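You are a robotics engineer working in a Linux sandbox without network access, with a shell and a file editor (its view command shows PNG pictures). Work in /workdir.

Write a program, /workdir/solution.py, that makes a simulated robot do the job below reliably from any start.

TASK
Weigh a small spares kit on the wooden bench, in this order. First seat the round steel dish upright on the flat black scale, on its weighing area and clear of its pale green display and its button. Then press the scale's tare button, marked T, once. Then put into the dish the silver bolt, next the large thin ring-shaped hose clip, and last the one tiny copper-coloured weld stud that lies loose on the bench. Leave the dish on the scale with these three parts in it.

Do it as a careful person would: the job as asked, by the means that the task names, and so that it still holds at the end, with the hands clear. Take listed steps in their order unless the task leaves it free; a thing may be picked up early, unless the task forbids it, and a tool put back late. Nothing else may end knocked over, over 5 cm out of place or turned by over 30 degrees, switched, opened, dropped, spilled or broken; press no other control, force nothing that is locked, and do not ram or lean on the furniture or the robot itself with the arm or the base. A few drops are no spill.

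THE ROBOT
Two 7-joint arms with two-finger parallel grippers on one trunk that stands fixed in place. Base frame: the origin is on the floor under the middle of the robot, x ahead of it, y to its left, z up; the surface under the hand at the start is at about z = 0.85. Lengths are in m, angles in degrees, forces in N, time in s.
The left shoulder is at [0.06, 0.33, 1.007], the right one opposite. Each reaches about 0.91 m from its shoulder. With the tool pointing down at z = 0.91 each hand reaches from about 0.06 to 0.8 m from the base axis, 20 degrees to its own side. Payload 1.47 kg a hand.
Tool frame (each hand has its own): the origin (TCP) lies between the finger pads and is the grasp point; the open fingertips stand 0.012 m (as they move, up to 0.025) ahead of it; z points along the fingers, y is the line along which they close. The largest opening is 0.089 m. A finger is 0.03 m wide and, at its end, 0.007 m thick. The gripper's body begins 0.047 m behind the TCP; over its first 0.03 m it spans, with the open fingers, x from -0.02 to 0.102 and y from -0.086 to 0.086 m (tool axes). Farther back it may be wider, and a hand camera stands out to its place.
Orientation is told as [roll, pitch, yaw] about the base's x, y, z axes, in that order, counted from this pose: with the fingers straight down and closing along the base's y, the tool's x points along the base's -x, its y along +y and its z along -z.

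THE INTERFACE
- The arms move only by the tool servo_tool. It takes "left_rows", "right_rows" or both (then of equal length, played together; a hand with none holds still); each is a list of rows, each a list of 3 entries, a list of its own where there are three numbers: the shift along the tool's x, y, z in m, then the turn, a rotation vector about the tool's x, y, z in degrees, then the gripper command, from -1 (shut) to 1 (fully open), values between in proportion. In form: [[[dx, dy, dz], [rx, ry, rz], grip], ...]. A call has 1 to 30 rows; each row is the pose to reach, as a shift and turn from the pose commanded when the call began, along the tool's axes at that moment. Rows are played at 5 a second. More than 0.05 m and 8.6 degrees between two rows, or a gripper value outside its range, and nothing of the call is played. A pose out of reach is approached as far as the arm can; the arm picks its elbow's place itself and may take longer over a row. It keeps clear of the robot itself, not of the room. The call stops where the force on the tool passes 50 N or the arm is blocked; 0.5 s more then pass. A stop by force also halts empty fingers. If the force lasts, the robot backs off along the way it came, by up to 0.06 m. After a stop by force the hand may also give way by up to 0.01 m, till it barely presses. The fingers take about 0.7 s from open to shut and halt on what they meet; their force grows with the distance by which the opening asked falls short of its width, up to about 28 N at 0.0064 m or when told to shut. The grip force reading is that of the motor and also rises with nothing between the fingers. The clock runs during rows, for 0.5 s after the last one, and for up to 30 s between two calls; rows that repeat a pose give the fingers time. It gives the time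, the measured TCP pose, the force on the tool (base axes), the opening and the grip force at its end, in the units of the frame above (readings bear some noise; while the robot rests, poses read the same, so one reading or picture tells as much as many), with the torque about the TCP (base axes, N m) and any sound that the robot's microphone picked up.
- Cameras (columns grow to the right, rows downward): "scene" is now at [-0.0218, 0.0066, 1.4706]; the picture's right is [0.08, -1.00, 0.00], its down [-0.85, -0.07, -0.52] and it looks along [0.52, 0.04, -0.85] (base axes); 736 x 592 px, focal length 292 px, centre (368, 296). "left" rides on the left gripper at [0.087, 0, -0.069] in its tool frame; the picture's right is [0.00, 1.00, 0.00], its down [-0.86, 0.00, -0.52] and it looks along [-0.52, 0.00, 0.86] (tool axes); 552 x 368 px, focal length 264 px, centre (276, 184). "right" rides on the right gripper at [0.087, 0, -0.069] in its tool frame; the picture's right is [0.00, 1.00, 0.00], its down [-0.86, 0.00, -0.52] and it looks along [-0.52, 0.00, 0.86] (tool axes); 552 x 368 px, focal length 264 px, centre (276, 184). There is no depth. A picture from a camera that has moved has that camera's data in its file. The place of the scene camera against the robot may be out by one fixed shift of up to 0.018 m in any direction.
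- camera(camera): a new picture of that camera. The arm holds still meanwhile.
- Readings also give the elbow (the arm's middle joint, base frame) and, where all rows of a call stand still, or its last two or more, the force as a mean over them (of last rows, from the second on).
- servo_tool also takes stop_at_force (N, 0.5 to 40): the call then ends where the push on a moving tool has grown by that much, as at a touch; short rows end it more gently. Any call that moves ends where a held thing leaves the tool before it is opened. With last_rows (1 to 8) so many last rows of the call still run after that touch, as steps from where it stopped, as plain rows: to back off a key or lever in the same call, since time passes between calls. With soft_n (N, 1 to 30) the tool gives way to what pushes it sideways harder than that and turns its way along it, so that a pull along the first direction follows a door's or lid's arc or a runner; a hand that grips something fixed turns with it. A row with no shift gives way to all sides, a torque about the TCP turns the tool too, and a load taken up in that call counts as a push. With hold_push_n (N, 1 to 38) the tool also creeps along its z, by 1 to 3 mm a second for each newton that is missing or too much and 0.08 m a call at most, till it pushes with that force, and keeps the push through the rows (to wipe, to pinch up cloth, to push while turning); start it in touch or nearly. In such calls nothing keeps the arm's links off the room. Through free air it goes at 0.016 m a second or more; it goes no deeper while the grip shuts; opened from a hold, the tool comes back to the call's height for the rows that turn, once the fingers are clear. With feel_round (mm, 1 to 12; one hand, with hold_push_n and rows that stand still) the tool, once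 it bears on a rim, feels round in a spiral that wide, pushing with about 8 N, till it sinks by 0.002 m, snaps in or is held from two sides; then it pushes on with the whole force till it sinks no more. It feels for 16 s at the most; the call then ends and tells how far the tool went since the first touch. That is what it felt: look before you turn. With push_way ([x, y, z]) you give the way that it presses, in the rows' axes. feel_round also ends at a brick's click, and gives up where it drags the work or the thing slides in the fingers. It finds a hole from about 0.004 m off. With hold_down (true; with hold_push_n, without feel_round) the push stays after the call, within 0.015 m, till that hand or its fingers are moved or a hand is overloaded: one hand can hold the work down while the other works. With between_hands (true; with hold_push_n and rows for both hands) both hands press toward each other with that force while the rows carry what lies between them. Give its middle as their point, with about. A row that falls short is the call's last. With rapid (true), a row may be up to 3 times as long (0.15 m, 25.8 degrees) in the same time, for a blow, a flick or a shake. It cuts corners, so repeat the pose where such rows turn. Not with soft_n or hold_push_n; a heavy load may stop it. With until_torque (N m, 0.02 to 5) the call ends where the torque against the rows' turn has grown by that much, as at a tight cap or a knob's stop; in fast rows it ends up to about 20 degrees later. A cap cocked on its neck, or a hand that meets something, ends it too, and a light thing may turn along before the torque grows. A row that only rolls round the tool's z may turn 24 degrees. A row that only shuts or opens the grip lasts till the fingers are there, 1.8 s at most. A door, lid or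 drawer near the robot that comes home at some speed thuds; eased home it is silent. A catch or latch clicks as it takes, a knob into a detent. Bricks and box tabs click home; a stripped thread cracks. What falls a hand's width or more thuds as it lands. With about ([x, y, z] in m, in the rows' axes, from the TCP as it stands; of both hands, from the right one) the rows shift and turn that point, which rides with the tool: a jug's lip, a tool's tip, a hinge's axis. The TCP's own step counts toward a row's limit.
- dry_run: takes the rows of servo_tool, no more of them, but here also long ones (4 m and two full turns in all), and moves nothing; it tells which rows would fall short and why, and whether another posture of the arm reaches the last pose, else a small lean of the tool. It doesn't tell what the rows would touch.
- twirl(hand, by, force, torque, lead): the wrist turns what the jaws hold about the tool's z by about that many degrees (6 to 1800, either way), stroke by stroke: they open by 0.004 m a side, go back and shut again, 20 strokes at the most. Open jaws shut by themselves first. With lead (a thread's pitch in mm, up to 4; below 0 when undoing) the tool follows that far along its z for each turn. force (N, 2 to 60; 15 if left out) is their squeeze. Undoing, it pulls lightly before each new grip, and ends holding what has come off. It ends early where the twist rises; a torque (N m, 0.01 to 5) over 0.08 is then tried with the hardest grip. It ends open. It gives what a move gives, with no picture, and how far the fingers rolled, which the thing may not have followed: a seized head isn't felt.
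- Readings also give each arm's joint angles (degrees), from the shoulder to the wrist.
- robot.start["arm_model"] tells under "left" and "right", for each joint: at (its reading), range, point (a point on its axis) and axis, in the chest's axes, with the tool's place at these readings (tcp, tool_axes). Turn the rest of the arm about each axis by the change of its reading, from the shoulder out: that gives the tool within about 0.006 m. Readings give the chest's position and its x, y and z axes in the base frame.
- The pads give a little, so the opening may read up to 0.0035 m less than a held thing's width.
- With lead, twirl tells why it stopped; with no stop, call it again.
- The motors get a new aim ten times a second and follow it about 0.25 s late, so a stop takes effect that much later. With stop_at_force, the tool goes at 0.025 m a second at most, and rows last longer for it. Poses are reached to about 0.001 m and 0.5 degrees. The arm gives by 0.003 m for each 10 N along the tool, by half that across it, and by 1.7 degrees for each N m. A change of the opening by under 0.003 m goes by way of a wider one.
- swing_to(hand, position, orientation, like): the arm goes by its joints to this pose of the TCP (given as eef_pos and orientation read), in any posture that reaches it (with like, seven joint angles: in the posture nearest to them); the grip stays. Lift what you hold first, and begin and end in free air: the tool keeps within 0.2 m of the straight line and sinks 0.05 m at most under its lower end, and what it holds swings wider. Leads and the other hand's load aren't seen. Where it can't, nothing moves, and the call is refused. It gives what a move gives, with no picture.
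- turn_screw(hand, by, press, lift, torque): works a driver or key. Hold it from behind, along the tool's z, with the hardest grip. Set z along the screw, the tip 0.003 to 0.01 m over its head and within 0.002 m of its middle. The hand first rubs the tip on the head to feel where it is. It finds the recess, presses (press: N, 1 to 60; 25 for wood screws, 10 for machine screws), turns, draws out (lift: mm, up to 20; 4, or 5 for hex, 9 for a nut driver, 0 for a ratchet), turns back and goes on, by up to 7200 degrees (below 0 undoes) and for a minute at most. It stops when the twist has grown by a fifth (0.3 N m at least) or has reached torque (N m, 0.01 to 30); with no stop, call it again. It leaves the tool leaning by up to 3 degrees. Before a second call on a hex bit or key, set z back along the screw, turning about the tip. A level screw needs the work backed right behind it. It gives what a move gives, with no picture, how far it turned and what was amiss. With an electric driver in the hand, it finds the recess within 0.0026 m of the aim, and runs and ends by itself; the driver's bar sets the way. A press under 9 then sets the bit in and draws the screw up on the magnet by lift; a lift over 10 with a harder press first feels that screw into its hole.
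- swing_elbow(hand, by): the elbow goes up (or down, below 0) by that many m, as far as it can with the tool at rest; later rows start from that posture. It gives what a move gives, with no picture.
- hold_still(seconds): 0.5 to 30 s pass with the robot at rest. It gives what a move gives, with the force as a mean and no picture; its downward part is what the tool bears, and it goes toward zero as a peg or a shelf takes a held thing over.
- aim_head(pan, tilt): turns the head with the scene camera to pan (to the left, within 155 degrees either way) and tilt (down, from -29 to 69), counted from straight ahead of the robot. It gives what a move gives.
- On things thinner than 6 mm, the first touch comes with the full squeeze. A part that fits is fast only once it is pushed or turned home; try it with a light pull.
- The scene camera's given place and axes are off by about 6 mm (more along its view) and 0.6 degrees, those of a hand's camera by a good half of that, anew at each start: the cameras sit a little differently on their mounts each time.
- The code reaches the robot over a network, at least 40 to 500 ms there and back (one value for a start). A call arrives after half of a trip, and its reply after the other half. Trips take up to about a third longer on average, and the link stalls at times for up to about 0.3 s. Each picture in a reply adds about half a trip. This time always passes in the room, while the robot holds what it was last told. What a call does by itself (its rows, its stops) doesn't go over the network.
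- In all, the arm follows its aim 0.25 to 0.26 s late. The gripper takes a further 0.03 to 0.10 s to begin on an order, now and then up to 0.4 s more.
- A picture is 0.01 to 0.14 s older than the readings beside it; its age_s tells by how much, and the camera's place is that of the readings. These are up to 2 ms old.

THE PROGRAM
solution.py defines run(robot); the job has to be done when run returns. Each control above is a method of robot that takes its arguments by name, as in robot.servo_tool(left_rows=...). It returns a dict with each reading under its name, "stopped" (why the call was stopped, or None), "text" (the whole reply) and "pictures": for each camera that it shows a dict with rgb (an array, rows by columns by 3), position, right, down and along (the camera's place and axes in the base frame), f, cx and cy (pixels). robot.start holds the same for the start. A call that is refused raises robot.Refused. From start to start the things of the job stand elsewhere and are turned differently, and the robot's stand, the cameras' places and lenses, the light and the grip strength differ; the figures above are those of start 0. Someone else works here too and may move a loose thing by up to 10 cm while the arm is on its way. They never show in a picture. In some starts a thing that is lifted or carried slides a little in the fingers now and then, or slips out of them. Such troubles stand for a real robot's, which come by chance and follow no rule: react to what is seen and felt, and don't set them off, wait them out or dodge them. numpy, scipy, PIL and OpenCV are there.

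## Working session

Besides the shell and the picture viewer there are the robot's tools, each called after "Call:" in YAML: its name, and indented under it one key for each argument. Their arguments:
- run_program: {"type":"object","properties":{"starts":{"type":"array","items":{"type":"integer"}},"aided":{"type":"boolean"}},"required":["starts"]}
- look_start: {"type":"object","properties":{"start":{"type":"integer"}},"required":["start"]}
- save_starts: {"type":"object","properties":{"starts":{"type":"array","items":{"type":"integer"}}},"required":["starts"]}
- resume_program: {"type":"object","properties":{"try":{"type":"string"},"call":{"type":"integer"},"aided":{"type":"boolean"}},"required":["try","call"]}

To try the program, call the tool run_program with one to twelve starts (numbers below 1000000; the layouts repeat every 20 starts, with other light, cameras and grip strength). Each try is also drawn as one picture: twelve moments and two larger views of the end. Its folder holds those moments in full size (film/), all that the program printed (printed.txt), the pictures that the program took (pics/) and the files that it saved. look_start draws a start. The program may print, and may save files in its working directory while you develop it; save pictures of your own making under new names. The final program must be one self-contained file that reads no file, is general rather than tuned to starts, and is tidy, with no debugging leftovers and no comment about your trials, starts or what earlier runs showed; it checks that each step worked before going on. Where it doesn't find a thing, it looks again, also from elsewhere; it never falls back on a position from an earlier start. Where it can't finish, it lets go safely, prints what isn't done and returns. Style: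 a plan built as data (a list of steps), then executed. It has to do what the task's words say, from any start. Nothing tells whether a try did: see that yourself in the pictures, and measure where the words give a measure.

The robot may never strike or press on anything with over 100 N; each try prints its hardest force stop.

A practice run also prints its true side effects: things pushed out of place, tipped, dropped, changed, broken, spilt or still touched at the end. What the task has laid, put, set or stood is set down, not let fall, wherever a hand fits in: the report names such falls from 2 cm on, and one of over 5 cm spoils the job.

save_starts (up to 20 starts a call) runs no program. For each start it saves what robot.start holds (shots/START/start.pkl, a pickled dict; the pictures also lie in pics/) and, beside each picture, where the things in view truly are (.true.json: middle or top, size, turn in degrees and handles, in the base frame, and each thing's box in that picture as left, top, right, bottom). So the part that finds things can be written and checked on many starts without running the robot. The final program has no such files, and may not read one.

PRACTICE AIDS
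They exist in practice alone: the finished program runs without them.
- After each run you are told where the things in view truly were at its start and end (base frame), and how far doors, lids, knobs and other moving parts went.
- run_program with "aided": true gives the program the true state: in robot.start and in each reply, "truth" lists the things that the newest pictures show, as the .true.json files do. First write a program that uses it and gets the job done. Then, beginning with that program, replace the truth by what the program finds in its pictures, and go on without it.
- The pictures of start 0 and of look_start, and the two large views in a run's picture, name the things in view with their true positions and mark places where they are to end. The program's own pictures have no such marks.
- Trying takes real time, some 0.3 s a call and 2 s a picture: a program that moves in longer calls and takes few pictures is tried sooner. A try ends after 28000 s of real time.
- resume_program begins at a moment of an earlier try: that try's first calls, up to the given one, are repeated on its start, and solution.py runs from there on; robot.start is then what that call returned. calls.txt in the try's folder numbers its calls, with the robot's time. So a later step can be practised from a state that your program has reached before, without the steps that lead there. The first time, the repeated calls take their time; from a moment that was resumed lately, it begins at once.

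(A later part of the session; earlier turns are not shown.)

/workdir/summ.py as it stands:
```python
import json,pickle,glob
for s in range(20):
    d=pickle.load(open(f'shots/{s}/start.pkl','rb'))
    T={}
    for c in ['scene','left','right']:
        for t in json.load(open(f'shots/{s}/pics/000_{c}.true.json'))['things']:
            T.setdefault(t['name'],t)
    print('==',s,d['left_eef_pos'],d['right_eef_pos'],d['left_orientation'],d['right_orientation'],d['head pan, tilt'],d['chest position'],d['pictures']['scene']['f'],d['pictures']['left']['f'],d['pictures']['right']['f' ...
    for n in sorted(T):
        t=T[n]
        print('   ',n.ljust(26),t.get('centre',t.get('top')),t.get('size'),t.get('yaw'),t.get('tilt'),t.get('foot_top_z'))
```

```bash
cd /workdir && ls -la . dev runs && cat dev/p1_head.py dev/p2_vision.py
```

```text
.:
total 52
drwxr-xr-x  7 agent agent  4096 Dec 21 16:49 .
drwxr-xr-x 22 root  root   4096 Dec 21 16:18 ..
drwxr-xr-x  2 agent agent  4096 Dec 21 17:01 dev
-rw-r--r--  1 agent agent   637 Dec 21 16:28 mont.py
drwxr-xr-x  2 agent agent  4096 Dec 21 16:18 pics
drwxr-xr-x 16 agent agent  4096 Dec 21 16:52 runs
drwxr-xr-x 22 agent agent  4096 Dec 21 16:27 shots
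-rw-r--r--  1 agent agent   763 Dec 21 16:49 show.py
-rw-r--r--  1 agent agent 11267 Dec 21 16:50 solution.py
drwxr-xr-x  3 agent agent  4096 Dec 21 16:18 start0
-rw-r--r--  1 agent agent   649 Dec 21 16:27 summ.py

dev:
total 60
drwxr-xr-x 2 agent agent  4096 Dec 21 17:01 .
drwxr-xr-x 7 agent agent  4096 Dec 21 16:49 ..
-rw-r--r-- 1 agent agent 11267 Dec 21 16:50 a1.py
-rw-r--r-- 1 agent agent   969 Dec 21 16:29 e1.py
-rw-r--r-- 1 agent agent  1580 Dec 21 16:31 e2.py
-rw-r--r-- 1 agent agent  1648 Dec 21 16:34 e3.py
-rw-r--r-- 1 agent agent  2967 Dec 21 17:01 evalv.py
-rw-r--r-- 1 agent agent  2623 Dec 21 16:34 lib0.py
-rw-r--r-- 1 agent agent  2481 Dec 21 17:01 p1_head.py
-rw-r--r-- 1 agent agent 10617 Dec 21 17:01 p2_vision.py
-rw-r--r-- 1 agent agent   905 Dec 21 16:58 vis0.py

runs:
total 64
drwxr-xr-x 16 agent agent 4096 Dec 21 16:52 .
drwxr-xr-x  7 agent agent 4096 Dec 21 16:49 ..
drwxr-xr-x  4 agent agent 4096 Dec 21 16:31 002_start0
drwxr-xr-x  4 agent agent 4096 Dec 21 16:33 003_start0
drwxr-xr-x  4 agent agent 4096 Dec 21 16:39 004_start0
drwxr-xr-x  4 agent agent 4096 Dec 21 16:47 005_start0
drwxr-xr-x  4 agent agent 4096 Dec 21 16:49 005_start2
drwxr-xr-x  4 agent agent 4096 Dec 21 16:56 006_start1
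drwxr-xr-x  4 agent agent 4096 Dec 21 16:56 006_start10
drwxr-xr-x  4 agent agent 4096 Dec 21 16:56 006_start3
drwxr-xr-x  4 agent agent 4096 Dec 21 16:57 006_start4
drwxr-xr-x  4 agent agent 4096 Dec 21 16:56 006_start5
drwxr-xr-x  4 agent agent 4096 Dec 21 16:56 006_start6
drwxr-xr-x  4 agent agent 4096 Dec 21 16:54 006_start7
drwxr-xr-x  4 agent agent 4096 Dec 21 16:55 006_start8
drwxr-xr-x  4 agent agent 4096 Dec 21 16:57 006_start9
"""Weigh a spares kit: seat the dish on the scale, tare, then add the bolt, the hose clip and the weld stud.

Lengths are in m and angles in degrees, in the robot's base frame. Things are found in the hand
cameras' pictures, by laying a picture flat on the plane of the thing and matching its shape there.
"""
from collections import namedtuple

import cv2
import numpy as np
from scipy.spatial.transform import Rotation

BENCH = 0.85
WORK_AREA = np.array([[0.24, -0.56], [0.84, 0.50]])

# The scale's own frame has x from the display toward the weighing area.
SCALE_TOP = BENCH + 0.018
SCALE_HALF, SCALE_CORNER = (0.110, 0.084), 0.020
PAN, DISPLAY, BUTTON = (0.018, 0.0), (-0.086, 0.0), (-0.086, -0.055)
DISPLAY_HALF = (0.0125, 0.0305)
BUTTON_TOP = SCALE_TOP + 0.003

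DISH_RADIUS, DISH_HEIGHT, DISH_FLOOR = 0.0735, 0.042, 0.014
DISH_WALL_SLOPE = 21.0
CLIP_RADIUS = 0.0205

FULL_OPENING = 0.089
FINGER_HALF_WIDTH, FINGER_THICKNESS = 0.015, 0.007


# ---------------------------------------------------------------- geometry

def unit(angle):
    return np.array([np.cos(np.radians(angle)), np.sin(np.radians(angle))])


def bearing(vector):
    return np.degrees(np.arctan2(vector[1], vector[0]))


def wrap(angle, period=360.0):
    return (angle + period / 2) % period - period / 2


def distance(a, b):
    return float(np.hypot(a[0] - b[0], a[1] - b[1]))


def ramp(values, low, high):
    return np.clip((values - low) / (high - low), 0, 1)


def box(a, b, half, centre=(0.0, 0.0), corner=0.0):
    """Signed distance of the points (a, b) from a rounded rectangle, negative inside."""
    da, db = np.abs(a - centre[0]) - half[0] + corner, np.abs(b - centre[1]) - half[1] + corner
    return np.hypot(np.maximum(da, 0), np.maximum(db, 0)) + np.minimum(np.maximum(da, db), 0) - corner


def fingertip_reach(opening):
    """How far the fingertips stand ahead of the TCP."""
    return float(np.interp(opening, [0.0, 0.02, 0.04, 0.06, 0.075, FULL_OPENING],
                           [0.0243, 0.0254, 0.0242, 0.0211, 0.0172, 0.0122]))


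class Sighting(namedtuple("Sighting", "xy yaw score base")):
    """Where a thing was seen, how it is turned, how well it matched and the height it stands on."""

    def point(self, local):
        return self.xy + local[0] * unit(self.yaw) + local[1] * unit(self.yaw + 90)

    def local(self, x, y):
        dx, dy = x - self.xy[0], y - self.xy[1]
        cos, sin = unit(self.yaw)
        return cos * dx + sin * dy, cos * dy - sin * dx


# ---------------------------------------------------------------- pictures

HAND_CAMERA = {"position": np.array([0.087, 0.0, -0.069]), "right": np.array([0.0, 1.0, 0.0]),
               "down": np.array([-0.856, 0.0, -0.517]), "along": np.array([-0.517, 0.0, 0.856])}


def project(camera, points):
    """Column, row and depth of points in a camera's picture."""
    offsets = points - camera["position"]
    depth = offsets @ camera["along"]
    scale = camera["f"] / np.maximum(depth, 1e-3)
    return (camera["cx"] - 0.5 + scale * (offsets @ camera["right"]),
            camera["cy"] - 0.5 + scale * (offsets @ camera["down"]), depth)


class View:
    """A hand camera's picture, with maps of how each pixel's colour differs from the bench's wood."""

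    def __init__(self, picture, opening):
        self.camera = picture
        self.rgb = np.asarray(picture["rgb"], np.float32)
        self.seen = self.past_fingers(opening)
        logs = np.log(cv2.GaussianBlur(self.rgb, (0, 0), 0.6) + 8)
        red_green, green_blue = logs[..., 0] - logs[..., 1], logs[..., 1] - logs[..., 2]
        warmth = red_green + green_blue
        wood = self.wood_pixels(warmth)
        grey = 1 - warmth / max(np.median(warmth[wood]), 0.2)
        red = red_green - green_blue * np.median(red_green[wood]) / max(np.median(green_blue[wood]), 0.1)
        light = logs[..., 1] - np.percentile(logs[..., 1][wood], 75)
        self.maps = {"grey": grey, "red": red, "light": light}

    def past_fingers(self, opening):
        seen = np.ones(self.rgb.shape[:2], np.uint8)
        outline = [(-0.004, 0.004), (0.011, 0.004), (-0.004, -0.06), (0.04, -0.065)]
        for side in (1, -1):
            corners = np.array([(x, side * (opening / 2 + y), fingertip_reach(opening) + z)
                                for x in (-0.019, 0.019) for y, z in outline])
            columns, rows, _ = project({**self.camera, **HAND_CAMERA}, corners)
            cv2.fillConvexPoly(seen, cv2.convexHull(np.c_[columns, rows].astype(np.int32)), 0)
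        return seen

    def wood_pixels(self, warmth):
        """Rows and columns of a sample of the warm-coloured pixels that show the middle of the bench."""
        sheet = Sheet(self, (0.6, 0.0), (0.22, 0.45), 0.004, BENCH)
        rows, columns = (np.round(index[sheet.seen]).astype(int) for index in (sheet.rows, sheet.columns))
        warm = warmth[rows, columns] > 0.22
        if warm.sum() < 100:
            return np.nonzero(warmth >= np.percentile(warmth, 80))
        return rows[warm], columns[warm]


class Sheet:
    """A view laid flat on a level plane. Rows run along the direction yaw, columns to the left of it."""

    def __init__(self, view, centre, half, cell, height, yaw=0.0):
        self.view, self.cell = view, cell
        a, b = np.meshgrid(*(np.arange(-round(h / cell), round(h / cell) + 1) * cell for h in half), indexing="ij")
        cos, sin = unit(yaw)
        self.x, self.y = centre[0] + cos * a - sin * b, centre[1] + sin * a + cos * b
        columns, rows, depth = project(view.camera, np.dstack([self.x, self.y, np.full(a.shape, height)]))
        self.columns, self.rows = columns.astype(np.float32), rows.astype(np.float32)
        self.seen = (cv2.remap(view.seen, self.columns, self.rows, cv2.INTER_NEAREST) > 0) & (depth > 0.02)

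    def sample(self, image):
        return cv2.remap(image.astype(np.float32), self.columns, self.rows, cv2.INTER_LINEAR,
                         borderMode=cv2.BORDER_REPLICATE)

    def raw(self, name):
        return self.sample(self.view.maps[name])

    def blur(self, image, sigma):
        return cv2.GaussianBlur(image, (0, 0), sigma / self.cell)

    def layer(self, name):
        """Evidence from 0 to 1 for one kind of surface; 0.5 where the view shows nothing."""
        if name == "edge":
            return self.edges() * self.seen[..., None]
        evidence = {"steel": lambda: ramp(self.raw("grey"), 0.3, 0.65),
                    "bare": lambda: ramp(self.raw("grey"), 0.65, 0.3),
                    "bright": lambda: ramp(self.raw("light"), -0.9, -0.5),
                    "dark": lambda: ramp(self.raw("light"), -0.5, -0.9)}[name]()
        return np.where(self.seen, evidence, 0.5).astype(np.float32)

    def edges(self):
        """Edge strength from 0 to 1, as a vector at twice the angle of the edge's normal."""
        along = across = power = 0
        for name, gain in (("light", 1.0), ("grey", 2.0)):
            da, db = np.gradient(gain * self.raw(name), self.cell / 0.001)
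            along, across, power = along + da * da - db * db, across + 2 * da * db, power + da * da + db * db
        along, across, power = (self.blur(image, 0.0008) for image in (along, across, power))
        return np.dstack([along, across]) / (power + 0.06 ** 2)[..., None]


# ---------------------------------------------------------------- shapes

# A stencil lists, for points (a, b) in a thing's own frame, which layer is expected where.
# The band is how far to either side of an outline the evidence is gathered.

def between(values, low, high):
    return (values > low) & (values <= high)


def scale_stencil(a, b, band):
    body = box(a, b, SCALE_HALF, corner=SCALE_CORNER)
    display = box(a, b, DISPLAY_HALF, DISPLAY)
    return [("steel", between(body, -band, 0)), ("bare", between(body, 0, band)),
            ("bright", between(display, -min(band, 0.005), 0)), ("dark", between(display, 0, min(band, 0.01)))]


def dish_stencil(a, b, band):
    rim = np.hypot(a, b) - DISH_RADIUS
    return [("steel", rim < 0), ("steel", between(rim, -band, 0)), ("edge", np.abs(rim) < 0.001)]


def bolt_stencil(a, b, band):
    shank, head = box(a, b, (0.025, 0.005), (-0.004, 0)), box(a, b, (0.004, 0.009), (0.025, 0))
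    around = between(np.minimum(shank, head), 0.001, 0.001 + band)
    return [("steel", shank < 0), ("steel", head < 0), ("bare", around & (b > 0) & (a < 0.018)),
            ("bare", around & (b < 0) & (a < 0.018)), ("bare", around & (np.abs(a) > 0.029))]


def clip_stencil(a, b, band):
    ring = np.hypot(a, b) - CLIP_RADIUS
    housing = box(a, b, (0.0035, 0.009), (0.025, 0))
    return [("edge", (np.abs(ring) < 0.001) & (a < 0.017)), ("steel", housing < 0), ("bare", ring < -0.008),
            ("bare", between(ring, 0.004, 0.004 + band) & (housing > 0.008))]


Shape = namedtuple("Shape", "stencil radius height cell yaw_step band least_score")
SCALE = Shape(scale_stencil, 0.150, SCALE_TOP - BENCH, 0.004, 6, 0.016, 0.6)
DISH = Shape(dish_stencil, 0.076, DISH_HEIGHT, 0.0015, 360, 0.010, 0.6)
BOLT = Shape(bolt_stencil, 0.038, 0.009, 0.002, 10, 0.006, 0.6)
CLIP = Shape(clip_stencil, 0.034, 0.011, 0.0012, 20, 0.006, 0.6)


def match(view, shape, base, centre, half, cell, yaws, band):
    """For each place in a window: its x and y, the shape's best score there and the yaw that gave it."""
    margin = int(np.ceil(shape.radius / cell))
    sheet = Sheet(view, centre, [(round(h / cell) + margin) * cell for h in half], cell, base + shape.height)
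    inner = np.s_[margin:-margin, margin:-margin]
    x, y = np.mgrid[-margin:margin + 1, -margin:margin + 1] * cell
    normals = np.dstack([np.cos(2 * np.arctan2(y, x)), np.sin(2 * np.arctan2(y, x))])
    layers, scores = {}, []
    for yaw in yaws:
        cos, sin = unit(yaw)
        terms = []
        for name, mask in shape.stencil(cos * x + sin * y, cos * y - sin * x, band):
            if name not in layers:
                layers[name] = sheet.layer(name).astype(np.float32)
            weights = (normals * mask[..., None] if name == "edge" else mask) / mask.sum()
            terms.append(cv2.matchTemplate(layers[name], weights.astype(np.float32), cv2.TM_CCORR))
        scores.append((np.mean(terms, 0) + np.min(terms, 0)) / 2)
    return sheet.x[inner], sheet.y[inner], np.max(scores, 0) * sheet.seen[inner], np.asarray(yaws)[np.argmax(scores, 0)]


def peaks(x, y, scores, least, apart, most=3):
    """Indices of the highest scores that lie well apart."""
    scores, found = scores.copy(), []
    while len(found) < most and scores.max() >= least:
        found.append(np.unravel_index(scores.argmax(), scores.shape))
        scores[np.hypot(x - x[found[-1]], y - y[found[-1]]) < apart] = -1
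    return found


def window(view, near, reach):
    """Centre and half size of the part of the work area to search."""
    if near is None:
        near, reach = view.camera["position"][:2] + 0.2 * view.camera["along"][:2], 0.32
    low, high = np.clip([np.subtract(near, reach), np.add(near, reach)], *WORK_AREA)
    return (low + high) / 2, (high - low) / 2


def find_shape(view, shape, near=None, reach=0.12, base=BENCH):
    """Sightings of a shape, best first: a coarse search, then a fine fit at each peak."""
    x, y, scores, yaws = match(view, shape, base, *window(view, near, reach), shape.cell,
                               np.arange(0, 360, shape.yaw_step), shape.band)
    found = []
    for peak in peaks(x, y, scores, shape.least_score, 0.03):
        turns = np.linspace(-0.75, 0.75, 13) * shape.yaw_step if shape.yaw_step < 360 else np.zeros(1)
        fx, fy, fit, fine_yaws = match(view, shape, base, (x[peak], y[peak]), (2.5 * shape.cell,) * 2,
                                       min(shape.cell / 2, 0.001), yaws[peak] + turns, 0.004)
        best = np.unravel_index(fit.argmax(), fit.shape)
        found.append(Sighting(np.array([fx[best], fy[best]]), float(fine_yaws[best]), float(scores[peak]), base))
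    return found


def find_stud(view, near=None, reach=0.12, base=BENCH):
    """Sightings of a small blob that is redder than all around it, best first."""
    sheet = Sheet(view, *window(view, near, reach), 0.0008, base + 0.003)
    red = sheet.raw("red")
    a, b = np.mgrid[-20:21, -20:21] * sheet.cell
    around = between(np.hypot(a, b), 0.011, 0.016).astype(np.float32)
    core = sheet.blur(red, 0.0015)
    contrast = core - cv2.dilate(core, around.astype(np.uint8))
    bare = cv2.filter2D(sheet.layer("bare") * ramp(sheet.raw("grey"), 0.4, 0.2), -1, around / around.sum())
    scores = contrast * sheet.seen * ramp(bare, 0.2, 0.8)
    found = []
    for peak in peaks(sheet.x, sheet.y, scores, 0.01, 0.02):
        close = np.hypot(sheet.x - sheet.x[peak], sheet.y - sheet.y[peak]) < 0.012
        weights = np.maximum(red[close] - core[peak] + 0.65 * contrast[peak], 0) + 1e-9
        points = np.c_[sheet.x[close], sheet.y[close]]
        spread, directions = np.linalg.eigh(np.cov(points.T, aweights=weights))
        found.append(Sighting(np.average(points, 0, weights), bearing(directions[:, 1]), float(scores[peak]), base))
    return found
```

```bash
cd /workdir && cat dev/a1.py && cat dev/evalv.py dev/vis0.py show.py mont.py
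```

```text
import numpy as np, cv2, pickle, os, time, json
from scipy.spatial.transform import Rotation

BENCH=0.85
SCALE_TOP=BENCH+0.018
DISH_RIM,DISH_HEIGHT,DISH_FLOOR,DISH_WALL=0.072,0.042,0.014,21.0
FULL=0.089
DOWN=np.diag([-1.,1,-1])
def unit(a): return np.array([np.cos(np.radians(a)),np.sin(np.radians(a))])
def bearing(v): return np.degrees(np.arctan2(v[1],v[0]))
def wrap(a,period=360.): return (a+period/2)%period-period/2
def pose(xy,z,yaw,lean=(0,0)): return np.array([xy[0],xy[1],z,yaw,lean[0],lean[1]],float)
def axes(p):
    return (Rotation.from_rotvec([p[5],-p[4],0],degrees=True)*Rotation.from_euler('z',p[3],degrees=True)).as_matrix()@DOWN
def raised(p,dz): return p+[0,0,dz,0,0,0]
def backed(p,d): return p-np.r_[axes(p)[:,2]*d,0,0,0]
def tips(w): return float(np.interp(w,[0,0.01,0.02,0.04,0.06,0.075,0.089],[0.0243,0.025,0.0254,0.0242,0.0211,0.0172,0.0122]))

class Hand:
    def __init__(s,robot,name):
        s.robot,s.name=robot,name; s.side=1 if name=='left' else -1
        s.shoulder=np.array([0.06,0.33*s.side,1.007]); s.reading=robot.start
        s.aim=np.zeros(6); s.aim=s.measured(); s.opening=FULL
    def get(s,k): return s.reading[f'{s.name}_{k}']
    def measured(s):
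        R=Rotation.from_euler('xyz',s.get('orientation'),degrees=True).as_matrix()@DOWN
        z=R[:,2]; lean=np.degrees(np.arccos(np.clip(-z[2],-1,1)))*unit(bearing(z))
        flat=axes(pose((0,0),0,0,lean)).T@R
        yaw=-bearing(flat[:,0])
        return np.r_[s.get('eef_pos'),s.aim[3]+wrap(yaw-s.aim[3]),lean]
    def heading(s,xy): return bearing(np.asarray(xy)[:2]-s.shoulder[:2])
    def yaw_for(s,xy,yaw,period=180.,offset=115):
        mid=s.heading(xy)+s.side*offset
        return mid+wrap(yaw-mid,period)
    def stretch(s,p):
        return np.linalg.norm(p[:3]-0.247*axes(p)[:,2]-s.shoulder)
    def path(s,goals,step,turn):
        out=[];a=s.aim
        for g in goals:
            d=g-a; n=max(1,int(np.ceil(max(np.linalg.norm(d[:3])/step,(abs(d[3])+np.linalg.norm(d[4:]))/turn))))
            out+=[a+d*k/n for k in range(1,n+1)]; a=g
        return out
    def rows(s,poses):
        R=axes(s.aim); g=float(np.clip(2*s.opening/FULL-1,-1,1))
        return [[(R.T@(p[:3]-s.aim[:3])).tolist(),Rotation.from_matrix(R.T@axes(p)).as_rotvec(degrees=True).tolist(),g] for p in poses]
    def reaches(s,*goals):
        poses=s.path(goals,1.0,45)
        r=s.robot.dry_run(**{s.name+'_rows':s.rows(poses)})
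        if 'every row is in reach' not in r['text']: print('   dry',s.name,r['text'][:230])
        return 'every row is in reach' in r['text']
    def play(s,poses,**kw):
        s.reading=s.robot.servo_tool(**{s.name+'_rows':s.rows(poses)},**kw)
        m=s.measured(); s.aim=poses[-1]
        e=m-s.aim
        if s.reading['stopped'] or np.linalg.norm(e[:3])>0.003 or np.linalg.norm(e[3:])>1: s.aim=m
        return s.reading['stopped']
    def move(s,*goals,step=0.04,opening=None,**kw):
        if opening is not None: s.opening=opening
        poses=s.path(goals,step,8.0)
        for k in range(0,len(poses),16):
            st=s.play(poses[k:k+16],**kw)
            if st: return st
        e=s.measured()-goals[-1]
        if np.linalg.norm(e[:3])>0.004: print('   SHORT',s.name,e.round(4),s.get('joint angles'))
    def grip(s,w):
        s.opening=w; s.play([s.aim]); return s.get('grip_width')
    def look(s):
        return s.robot.camera(camera=s.name)
    def say(s,tag):
        print(tag,s.name,'t',s.reading['t'],s.measured().round(4).tolist(),'F',s.get('wrist_force'),'w',s.get('grip_width'),'gf',s.get('grip_force'),'j',[round(j) for j in s.get('joint angles')])
    def park(s):
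        p=pose((0.30,0.42*s.side),1.13,50*s.side)
        if np.linalg.norm(s.aim[:3]-p[:3])>0.02: s.move(raised(s.aim,max(0,1.06-s.aim[2])),p)

class Spy:
    def __init__(s,robot):
        s.r=robot; s.start=robot.start; s.T={}; s.last=dict(robot.start); s.n=0; s.log=[]; s.tag=''
        s.note(robot.start)
    def note(s,rep):
        for t in rep.get('truth',[]): s.T[t['name']]=t
    def __getattr__(s,k):
        def call(**kw):
            rep=getattr(s.r,k)(**kw); s.n+=1; s.note(rep)
            if k=='camera':
                c=kw['camera']; pic=dict(rep['pictures'][c])
                s.log.append(dict(n=s.n,tag=s.tag,cam=c,pic=pic,truth=rep.get('truth'),known=dict(s.T),width=s.last.get(c+'_grip_width')))
            elif k!='dry_run':
                s.last.update(rep)
                extra=[l for l in rep['text'].split('\n') if not l.startswith(('t:','left_','right_','chest','head','left joints','right joints','taken')) and 'changed by as much as was asked' not in l]
                if extra: print('   TEXT',s.n,rep['t'],[e[:200] for e in extra])
            return rep
        return call

def work(robot):
    L,R=Hand(robot,'left'),Hand(robot,'right'); H=[L,R]; other={L:R,R:L}
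    def true(n):
        t=robot.T[n]; return np.array(t.get('centre',t.get('top'))),t.get('yaw')
    def survey(tag):
        robot.tag=tag
        for h in H:
            other[h].park()
            for xy in [(0.37,0.22*h.side),(0.50,0.06*h.side)]:
                h.move(pose(xy,1.09,h.heading(xy)+28*h.side),opening=FULL); h.look()
    for h in H: h.park()
    robot.aim_head(pan=0,tilt=52); robot.tag='scene'; robot.camera(camera='scene')
    survey('survey')
    # dish
    for attempt in range(3):
        d,_=true('steel parts dish'); pan,_=true('parts scale pan')
        def rim(h,c,base,phi):
            xy=c[:2]+unit(phi)*(DISH_RIM+0.0007)
            return pose(xy,base+DISH_HEIGHT+0.002,h.yaw_for(xy,phi+90),-DISH_WALL*unit(phi))
        c=[]
        for h in H:
            for phi in range(150,251,20):
                a,b=rim(h,d,BENCH,phi),rim(h,pan,SCALE_TOP,phi)
                c.append((max(abs(h.stretch(a)-0.5),abs(h.stretch(b)-0.5))+0.0005*abs(wrap(phi-180-h.heading(d))),h.name,phi,h,a,b))
        for _,_,phi,h,a,b in sorted(c,key=lambda x:x[:3]):
            other[h].park()
            if h.reaches(raised(a,0.12),a,raised(a,0.05),raised(b,0.032),b,raised(b,0.1)): break
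        print('dish',h.name,phi,round(h.stretch(a),3),round(h.stretch(b),3))
        robot.tag='scale'
        v=pan[:2]-[0.03,0]; yaw=h.heading(v)+35*h.side
        vp=pose(v-0.04*unit(yaw),1.03,yaw,10*unit(h.heading(v)) if np.linalg.norm(v-h.shoulder[:2])>0.65 else (0,0))
        h.move(vp,opening=FULL); h.look()
        robot.tag='dish'
        h.move(raised(a,0.12),opening=0.036); h.look()
        d2,_=true('steel parts dish')
        if np.linalg.norm(d2-d)>0.004: print('MOVED dish',d,d2); continue
        h.move(backed(a,0.045)); h.look(); d2,_=true('steel parts dish')
        if np.linalg.norm(d2-d)>0.004: print('MOVED dish late',d,d2); h.move(raised(a,0.12)); continue
        st=h.move(a,step=0.005,stop_at_force=4); h.say('at rim')
        h.grip(0); h.say('shut')
        st=h.move(raised(a,0.05),step=0.01); robot.tag='dish held'; h.look(); h.say('lifted'); print(robot.T['steel parts dish'])
        if not st: st=h.move(raised(b,0.032),step=0.02); h.look(); h.say('carried'); print(robot.T['steel parts dish'])
        if st or h.get('grip_width')<0.001:
            print('LOST dish'); h.grip(0.03); h.move(raised(h.aim,0.1)); robot.tag='lost dish'; h.look(); print(robot.T['steel parts dish']); survey('lost dish'); continue
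        h.move(raised(b,-0.006),step=0.003,stop_at_force=2.5); h.say('set')
        h.grip(0.024); h.move(backed(h.aim,0.04),raised(backed(h.aim,0.04),0.07)); robot.tag='dish seated'; h.look(); print(robot.T['steel parts dish'],pan)
        break
    # tare
    btn,_=true('parts scale tare button')
    h=min(H,key=lambda h:np.linalg.norm(btn-h.shoulder)); other[h].park()
    yaw=h.heading(btn)+35*h.side
    def view_scale(h,tag):
        robot.tag=tag
        pan,_=true('parts scale pan'); v=pan[:2]-[0.04,0]; yaw=h.heading(v)+35*h.side
        h.move(raised(h.aim,max(0,1.0-h.aim[2])),pose(v,1.0,yaw,12*unit(h.heading(v)) if np.linalg.norm(v-h.shoulder[:2])>0.62 else (0,0)),opening=FULL); h.look()
    view_scale(h,'before tare')
    p=pose(btn,0.871+tips(0),yaw)
    h.move(raised(p,0.06),opening=0); robot.tag='button'; h.look()
    h.move(raised(p,0.012))
    down=h.path([raised(p,-0.008)],0.002,8)
    h.play(down+[raised(down[-1],0.01),raised(down[-1],0.03)],stop_at_force=4,last_rows=2); h.say('pressed'); print(h.reading['stopped'],h.reading.get('heard'))
    view_scale(h,'after tare')
    # parts
    for name,w,open_w,spot,turn in [('bolt',0.010,0.036,0.031*unit(0),90),('hose clip',0.042,0.064,0.02*unit(150),0),('weld stud',0.004,0.024,0.032*unit(260),None)]:
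      for attempt in range(4):
        c,yaw=true(name); dish,_=true('steel parts dish')
        if np.linalg.norm(c[:2]-dish[:2])<0.06: print('already in'); break
        axis=yaw+(90 if name=='hose clip' else 0)
        opts=[]
        for h in H:
            a=pose(c,BENCH+tips(open_w),h.yaw_for(c,axis))
            xy=dish[:2]+spot
            for lean in (0,6,12,18,24):
                b=pose(xy,0,h.yaw_for(xy,turn) if turn is not None else h.heading(xy)+60*h.side,lean*unit(h.heading(xy)))
                b[2]=SCALE_TOP+DISH_FLOOR; b=backed(b,tips(w))
                if h.stretch(raised(b,0.06))<0.70: break
            opts.append(((h.stretch(a)-0.42)**2+(h.stretch(b)-0.42)**2+lean/600,h.name,h,a,b))
        for _,_,h,a,b in sorted(opts,key=lambda x:x[:2]):
            other[h].park()
            if h.reaches(raised(a,0.1),a,raised(a,0.075),raised(b,0.043),b): break
        print(name,h.name,a.round(3),b.round(3),round(h.stretch(a),3),round(h.stretch(b),3))
        robot.tag=name
        look=raised(a,0.075)+np.r_[0.03*unit(a[3]),0,0,0,0]
        h.move(raised(h.aim,max(0,1.0-h.aim[2])),raised(look,0.05),look,opening=open_w); h.look()
        c2,_=true(name)
        if np.linalg.norm(c2-c)>0.003: print('MOVED',name,c,c2); continue
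        h.move(raised(a,0.025)); robot.tag=name+' low'; h.look(); c2,_=true(name)
        if np.linalg.norm(c2-c)>0.003: print('MOVED low',name,c,c2); continue
        h.move(raised(a,-0.006),step=0.003,stop_at_force=3); h.say('touch')
        h.move(raised(h.aim,max(0,tips(w)-tips(open_w))+(0.001 if w>0.005 else 0.0003)))
        h.grip(0); h.say('shut')
        st=h.move(raised(a,0.075),step=0.015); h.say('lifted'); robot.tag=name+' held'; h.look(); print(robot.T[name])
        if not st and h.get('grip_width')>0.001: st=h.move(raised(b,0.043),step=0.025); h.look(); h.say('carried'); print(robot.T[name])
        if st or h.get('grip_width')<0.001:
            print('LOST',name); h.move(raised(h.aim,0.05),opening=FULL); robot.tag='lost '+name; h.look(); survey('lost '+name); print(robot.T[name]); continue
        h.move(raised(b,0.02),raised(b,-0.005),step=0.003,stop_at_force=2.5); h.say('set')
        h.move(raised(h.aim,0.001)); h.grip(h.get('grip_width')+0.01); h.move(backed(h.aim,0.05),step=0.02)
        view_scale(h,'after '+name); print(robot.T[name],robot.T['steel parts dish']['centre'])
        break
    for h in H: h.park()
    pass

def run(robot):
    spy=Spy(robot)
    import contextlib
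    try:
        with open('out.txt','w') as f, contextlib.redirect_stdout(f): work(spy)
    finally:
        for e in spy.log: e['pic']={k:v for k,v in e['pic'].items() if k!='rgb'}
        pickle.dump(spy.log,open('log.pkl','wb'))
import sys,time; sys.path.insert(0,'/workdir/dev')
from vis0 import *
exec(open('/workdir/dev/p1_head.py').read()+open('/workdir/dev/p2_vision.py').read())
cv2.setNumThreads(1)
def mk(e): return View({**e['pic'],'rgb':rgb(e)},e['width'])
def visible(v,c,r):
    s=Sheet(v,c[:2],(r,r),r/6,c[2]); m=np.hypot(s.x-c[0],s.y-c[1])<=r
    return s.seen[m].mean()
K={'scale':('parts scale',0.1,0,360),'dish':('steel parts dish',0.07,0,1),'bolt':('bolt',0.03,180,360),'clip':('hose clip',0.027,90,360),'stud':('weld stud',0.012,0,180)}
def detect(kind,v,base):
    if kind=='stud': return find_stud(v)
    return find_shape(v,{'scale':SCALE,'dish':DISH,'bolt':BOLT,'clip':CLIP}[kind]._replace(least_score=0.4),base=base)
def one(a):
    kind,r,tags=a; name,rad,off,per=K[kind]; out=[]
    for i,e in enumerate(load(r)):
        if e['cam']=='scene' or not any(e['tag']==t or (t.endswith('*') and e['tag'].startswith(t[:-1])) for t in tags): continue
        v=mk(e); t=tr(e,name) or e['known'].get(name)
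        if t is None: continue
        c=np.array(t['centre']); base=SCALE_TOP if kind=='dish' and c[2]>0.885 else BENCH
        if kind in('bolt','clip','stud') and c[2]>0.865: vis=0
        else: vis=visible(v,c,rad)
        t0=time.time(); f=detect(kind,v,base); dt=time.time()-t0
        hit=[s for s in f if distance(s.xy,c)<0.018]; fp=[s for s in f if distance(s.xy,c)>=0.018 and (kind not in('scale','dish') or distance(s.xy,c)>0.05)]
        h=hit[0] if hit else None
        out.append(dict(r=r.split('/')[-1],i=i,tag=e['tag'],vis=vis,rng=np.linalg.norm(c-e['pic']['position']),score=h.score if h else 0,err=(h.xy-c[:2]) if h else None,
             dyaw=wrap(h.yaw-t['yaw']-off-(90 if kind=='scale' else 0),per) if h else None,fp=fp[0] if fp else None,dt=dt))
    return out
if __name__=='__main__':
    from multiprocessing import Pool
    kind=sys.argv[1]; tags=sys.argv[2].split(','); runs=sorted(sum([glob.glob('/workdir/runs/'+g+'_*') for g in sys.argv[3].split(',')],[])) if len(sys.argv)>3 else RUNS
    R=sum(Pool(2).map(one,[(kind,r,tags) for r in runs]),[])
    for tag in sorted(set(x['tag'] for x in R)):
        X=[x for x in R if x['tag']==tag and x['vis']>0.85]
        if not X: continue
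        H=[x for x in X if x['err'] is not None]
        sc=np.array([x['score'] for x in X]); er=np.array([np.hypot(*x['err']) for x in H] or [0])*1000; dy=np.abs([x['dyaw'] for x in H] or [0])
        print(f"{kind} {tag:16s} n={len(X)} score p0/10/50 {np.percentile(sc,[0,10,50]).round(3)} err mm p50/90/100 {np.percentile(er,[50,90,100]).round(1)} yaw {np.percentile(dy,[50,90,100]).round(1)} dt {np.mean([x['dt'] for x in X]):.2f}")
    print(' worst:',[(x['r'],x['i'],round(x['score'],3),round(x['rng'],2)) for x in sorted([x for x in R if x['vis']>0.85],key=lambda x:x['score'])[:5]])
    print(' false:',[(x['r'],x['i'],round(x['fp'].score,3),x['fp'].xy.round(2).tolist()) for x in sorted([x for x in R if x['fp']],key=lambda x:-x['fp'].score)[:6]])
import sys; sys.path.insert(0,'/workdir')
import numpy as np, cv2, glob
from show import load
from mont import mont
def rgb(e): return cv2.imread(e['file'])[...,::-1].copy()
def project(pic,P):
    d=P-pic['position']; z=d@pic['along']
    return pic['cx']+pic['f']*(d@pic['right'])/z, pic['cy']+pic['f']*(d@pic['down'])/z
def ortho(e,c,half,res,z,im=None,yaw=0):
    n=[int(h/res) for h in half]
    a,b=np.meshgrid(np.arange(-n[1],n[1]+1)*res,np.arange(-n[0],n[0]+1)*res)
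    u,v=-b,-a; cs,sn=np.cos(np.radians(yaw)),np.sin(np.radians(yaw))
    P=np.dstack([c[0]+cs*u-sn*v,c[1]+sn*u+cs*v,np.full(a.shape,z)])
    U,V=project(e['pic'],P)
    return cv2.remap(rgb(e) if im is None else im,(U-0.5).astype('f4'),(V-0.5).astype('f4'),cv2.INTER_CUBIC)
def tr(e,n):
    for t in e['truth'] or []:
        if t['name']==n: return t
RUNS=sorted(glob.glob('/workdir/runs/005_*')+glob.glob('/workdir/runs/006_*'))
import sys,pickle,cv2,numpy as np,glob
from mont import mont
def load(run):
    log=pickle.load(open(f'{run}/log.pkl','rb'))
    fs=sorted(f for f in glob.glob(f'{run}/pics/*.png') if '/000_' not in f)
    assert len(fs)==len(log),(run,len(fs),len(log))
    for e,f in zip(log,fs):
        assert f.endswith(e['cam']+'.png'); e['file']=f
    return log
if __name__=='__main__':
    run=sys.argv[1]; a,b=int(sys.argv[2]),int(sys.argv[3]); cols=int(sys.argv[4]) if len(sys.argv)>4 else 3
    ims=[]
    for e in load(run)[a:b]:
        im=cv2.imread(e['file'])
        if e['cam']=='scene': im=im[60:428,92:644].copy()
        cv2.putText(im,f"{e['n']} {e['cam']} {e['tag']}",(5,20),0,0.6,(0,255,255),2); ims.append(im)
    cv2.imwrite('/tmp/h.png',mont(ims,cols))
import sys,cv2,numpy as np
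def mont(ims,cols):
    h=max(i.shape[0] for i in ims);w=max(i.shape[1] for i in ims)
    rows=(len(ims)+cols-1)//cols
    M=np.zeros((rows*h,cols*w,3),np.uint8)
    for k,i in enumerate(ims):
        M[(k//cols)*h:(k//cols)*h+i.shape[0],(k%cols)*w:(k%cols)*w+i.shape[1]]=i
    return M
if __name__=='__main__':
    for g in range(2):
        ims=[]
        for s in range(g*10,g*10+10):
            im=cv2.imread(f'shots/{s}/pics/000_scene.png')[60:380,100:700].copy()
            cv2.putText(im,str(s),(5,25),0,0.8,(0,255,255),2)
            ims.append(im)
        cv2.imwrite(f'/tmp/sc{g}.png',mont(ims,3))
```

```bash
cd /workdir && python3 summ.py | head -60; python3 show.py runs/006_start3 0 12 3; ls runs/006_start3 runs/006_start3/film; cat runs/006_start3/printed.txt | tail -20
```

```text
== 0 [0.3592, 0.1563, 1.1407] [0.4248, -0.1843, 1.0803] [0.0, 0.0, 0.0] [0.0, 0.0, 0.0] [4.7, 58.7] [-0.0, 0.0001, 1.0068] 292.2 263.6 263.6
    bolt                       [0.356, 0.231, 0.859] [0.058, 0.02, 0.017] 45.0 0 [0.85, 0.867]
    cross screwdriver          [0.597, -0.24, 0.865] [0.204, 0.034, 0.031] 2.0 0 [0.85, 0.881]
    hose clip                  [0.358, -0.177, 0.856] [0.042, 0.049, 0.012] 170.0 0 [0.85, 0.862]
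    nut                        [0.667, 0.13, 0.854] [0.019, 0.016, 0.008] -80.0 0 [0.85, 0.858]
    parts dish                 [0.507, 0.18, 0.864] [0.094, 0.094] -90.0 None None
    parts scale                [0.527, -0.04, 0.859] [0.17, 0.22, 0.018] -90.0 0 [0.85, 0.868]
    parts scale pan            [0.545, -0.04, 0.868] [0.146, 0.14] -90.0 None None
    parts scale tare button    [0.441, -0.095, 0.869] None None None None
    sample jug                 [0.557, 0.36, 0.922] [0.173, 0.12, 0.145] -70.0 0 [0.85, 0.995]
    spanner                    [0.597, -0.19, 0.854] [0.174, 0.03, 0.009] 0.0 1 [0.848, 0.859]
    spare feed rail            [0.727, -0.42, 0.861] [0.22, 0.032, 0.022] -90.0 0 [0.85, 0.872]
    steel parts dish           [0.507, 0.18, 0.871] [0.15, 0.146, 0.042] -90.0 0 [0.85, 0.892]
    washer                     [0.697, 0.18, 0.851] [0.024, 0.024, 0.003] -90.0 0 [0.85, 0.853]
    weld stud                  [0.425, -0.189, 0.853] [0.013, 0.006, 0.006] -128.0 4 [0.849, 0.856]
== 1 [0.369, 0.5846, 1.0741] [0.3404, -0.1935, 1.1618] [0.0, 0.0, 0.0] [0.0, 0.0, 0.0] [2.7, 53.1] [0.0001, 0.0001, 1.0069] 377.9 263.6 263.6
    bolt                       [0.321, 0.088, 0.858] [0.058, 0.02, 0.017] -177.0 1 [0.849, 0.867]
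    cross screwdriver          [0.653, -0.29, 0.865] [0.204, 0.034, 0.031] 2.0 0 [0.85, 0.881]
    hose clip                  [0.434, 0.007, 0.856] [0.042, 0.049, 0.012] 170.0 0 [0.85, 0.862]
    parts dish                 [0.563, 0.13, 0.864] [0.094, 0.094] -90.0 None None
    parts scale                [0.583, -0.09, 0.859] [0.17, 0.22, 0.018] -90.0 0 [0.85, 0.868]
    parts scale pan            [0.601, -0.09, 0.868] [0.146, 0.14] -90.0 None None
    parts scale tare button    [0.497, -0.145, 0.869] None None None None
    sample jug                 [0.613, 0.31, 0.922] [0.173, 0.12, 0.145] -70.0 0 [0.85, 0.995]
    spanner                    [0.653, -0.24, 0.854] [0.174, 0.03, 0.009] 0.0 1 [0.848, 0.859]
    steel parts dish           [0.563, 0.13, 0.871] [0.15, 0.146, 0.042] -90.0 0 [0.85, 0.892]
== 2 [0.3689, 0.2792, 1.1274] [0.3803, -0.0932, 1.1456] [0.0, 0.0, 0.0] [0.0, 0.0, 0.0] [5.4, 42.9] [-0.0001, -0.0001, 1.0069] 280.6 263.6 263.6
    bolt                       [0.426, 0.32, 0.859] [0.058, 0.02, 0.017] 117.0 0 [0.85, 0.867]
    hose clip                  [0.412, 0.145, 0.856] [0.042, 0.049, 0.012] -49.0 0 [0.85, 0.862]
    parts dish                 [0.68, 0.243, 0.864] [0.094, 0.094] -90.0 None None
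    parts scale                [0.7, 0.023, 0.859] [0.17, 0.22, 0.018] -90.0 0 [0.85, 0.868]
    parts scale pan            [0.718, 0.023, 0.868] [0.146, 0.14] -90.0 None None
    parts scale tare button    [0.614, -0.032, 0.869] None None None None
    sample jug                 [0.73, 0.423, 0.922] [0.173, 0.12, 0.145] -70.0 0 [0.85, 0.995]
    steel parts dish           [0.68, 0.243, 0.871] [0.15, 0.146, 0.042] -90.0 0 [0.85, 0.892]
== 3 [0.374, 0.1161, 1.1693] [0.3517, -0.1725, 1.1005] [0.0, 0.0, 0.0] [0.0, 0.0, 0.0] [0.8, 55.0] [0.0003, -0.0001, 1.007] 353.2 263.6 263.6
    bolt                       [0.476, 0.146, 0.859] [0.058, 0.02, 0.017] -101.0 0 [0.85, 0.867]
    cross screwdriver          [0.72, -0.269, 0.865] [0.204, 0.034, 0.031] 2.0 0 [0.85, 0.881]
    hose clip                  [0.408, -0.139, 0.856] [0.042, 0.049, 0.012] -53.0 0 [0.85, 0.862]
    parts dish                 [0.63, 0.125, 0.864] [0.094, 0.094] 15.0 None None
    parts scale                [0.65, -0.069, 0.859] [0.17, 0.22, 0.018] -90.0 0 [0.85, 0.868]
    parts scale pan            [0.668, -0.069, 0.868] [0.146, 0.14] -90.0 None None
    parts scale tare button    [0.564, -0.124, 0.869] None None None None
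    steel parts dish           [0.63, 0.125, 0.871] [0.15, 0.146, 0.042] 15.0 0 [0.85, 0.892]
    weld stud                  [0.374, -0.344, 0.853] [0.013, 0.006, 0.006] 67.0 4 [0.849, 0.856]
== 4 [0.4344, 0.1601, 1.0689] [0.3586, -0.1571, 1.1007] [0.0, 0.0, 0.0] [0.0, 0.0, 0.0] [-8.5, 44.7] [0.0001, 0.0001, 1.0069] 327.1 263.6 263.6
    bolt                       [0.452, 0.18, 0.859] [0.058, 0.02, 0.017] 11.0 0 [0.85, 0.867]
    cross screwdriver          [0.669, -0.29, 0.865] [0.204, 0.034, 0.031] 2.0 0 [0.85, 0.881]
    hose clip                  [0.348, 0.004, 0.856] [0.042, 0.049, 0.012] 57.0 0 [0.85, 0.862]
    nut                        [0.739, 0.08, 0.854] [0.019, 0.016, 0.008] -80.0 0 [0.85, 0.858]
    parts dish                 [0.579, 0.13, 0.864] [0.094, 0.094] -90.0 None None
    parts scale                [0.599, -0.09, 0.859] [0.17, 0.22, 0.018] -90.0 0 [0.85, 0.868]
    parts scale pan            [0.617, -0.09, 0.868] [0.146, 0.14] -90.0 None None
    parts scale tare button    [0.513, -0.145, 0.869] None None None None
    sample jug                 [0.629, 0.31, 0.922] [0.173, 0.12, 0.145] -70.0 0 [0.85, 0.995]
    spanner                    [0.669, -0.24, 0.854] [0.174, 0.03, 0.009] 0.0 1 [0.848, 0.859]
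    steel parts dish           [0.579, 0.13, 0.871] [0.15, 0.146, 0.042] -90.0 0 [0.85, 0.892]
    washer                     [0.769, 0.13, 0.851] [0.024, 0.024, 0.003] -90.0 0 [0.85, 0.853]
    weld stud                  [0.464, -0.057, 0.853] [0.013, 0.006, 0.006] 62.0 4 [0.849, 0.856]
== 5 [0.4093, 0.5257, 1.0687] [0.3081, -0.242, 1.1691] [0.0, 0.0, 0.0] [0.0, 0.0, 0.0] [-19.1, 54.6] [0.0, 0.0, 1.007] 339.3 263.6 263.6
runs/006_start3:
calls.txt
film
film.png
log.pkl
out.txt
pics
printed.txt
solution.py

runs/006_start3/film:
00_0s.png
01_15s.png
02_29s.png
03_48s.png
04_65s.png
05_84s.png
06_96s.png
07_115s.png
08_137s.png
09_165s.png
10_185s.png
11_209s.pngTraceback (most recent call last):
  File "/workdir/summ.py", line 11, in <module>
    print('   ',n.ljust(26),t.get('centre',t.get('top')),t.get('size'),t.get('yaw'),t.get('tilt'),t.get('foot_top_z'))
    ~~~~~^^^^^^^^^^^^^^^^^^^^^^^^^^^^^^^^^^^^^^^^^^^^^^^^^^^^^^^^^^^^^^^^^^^^^^^^^^^^^^^^^^^^^^^^^^^^^^^^^^^^^^^^^^^^^
BrokenPipeError: [Errno 32] Broken pipe
```

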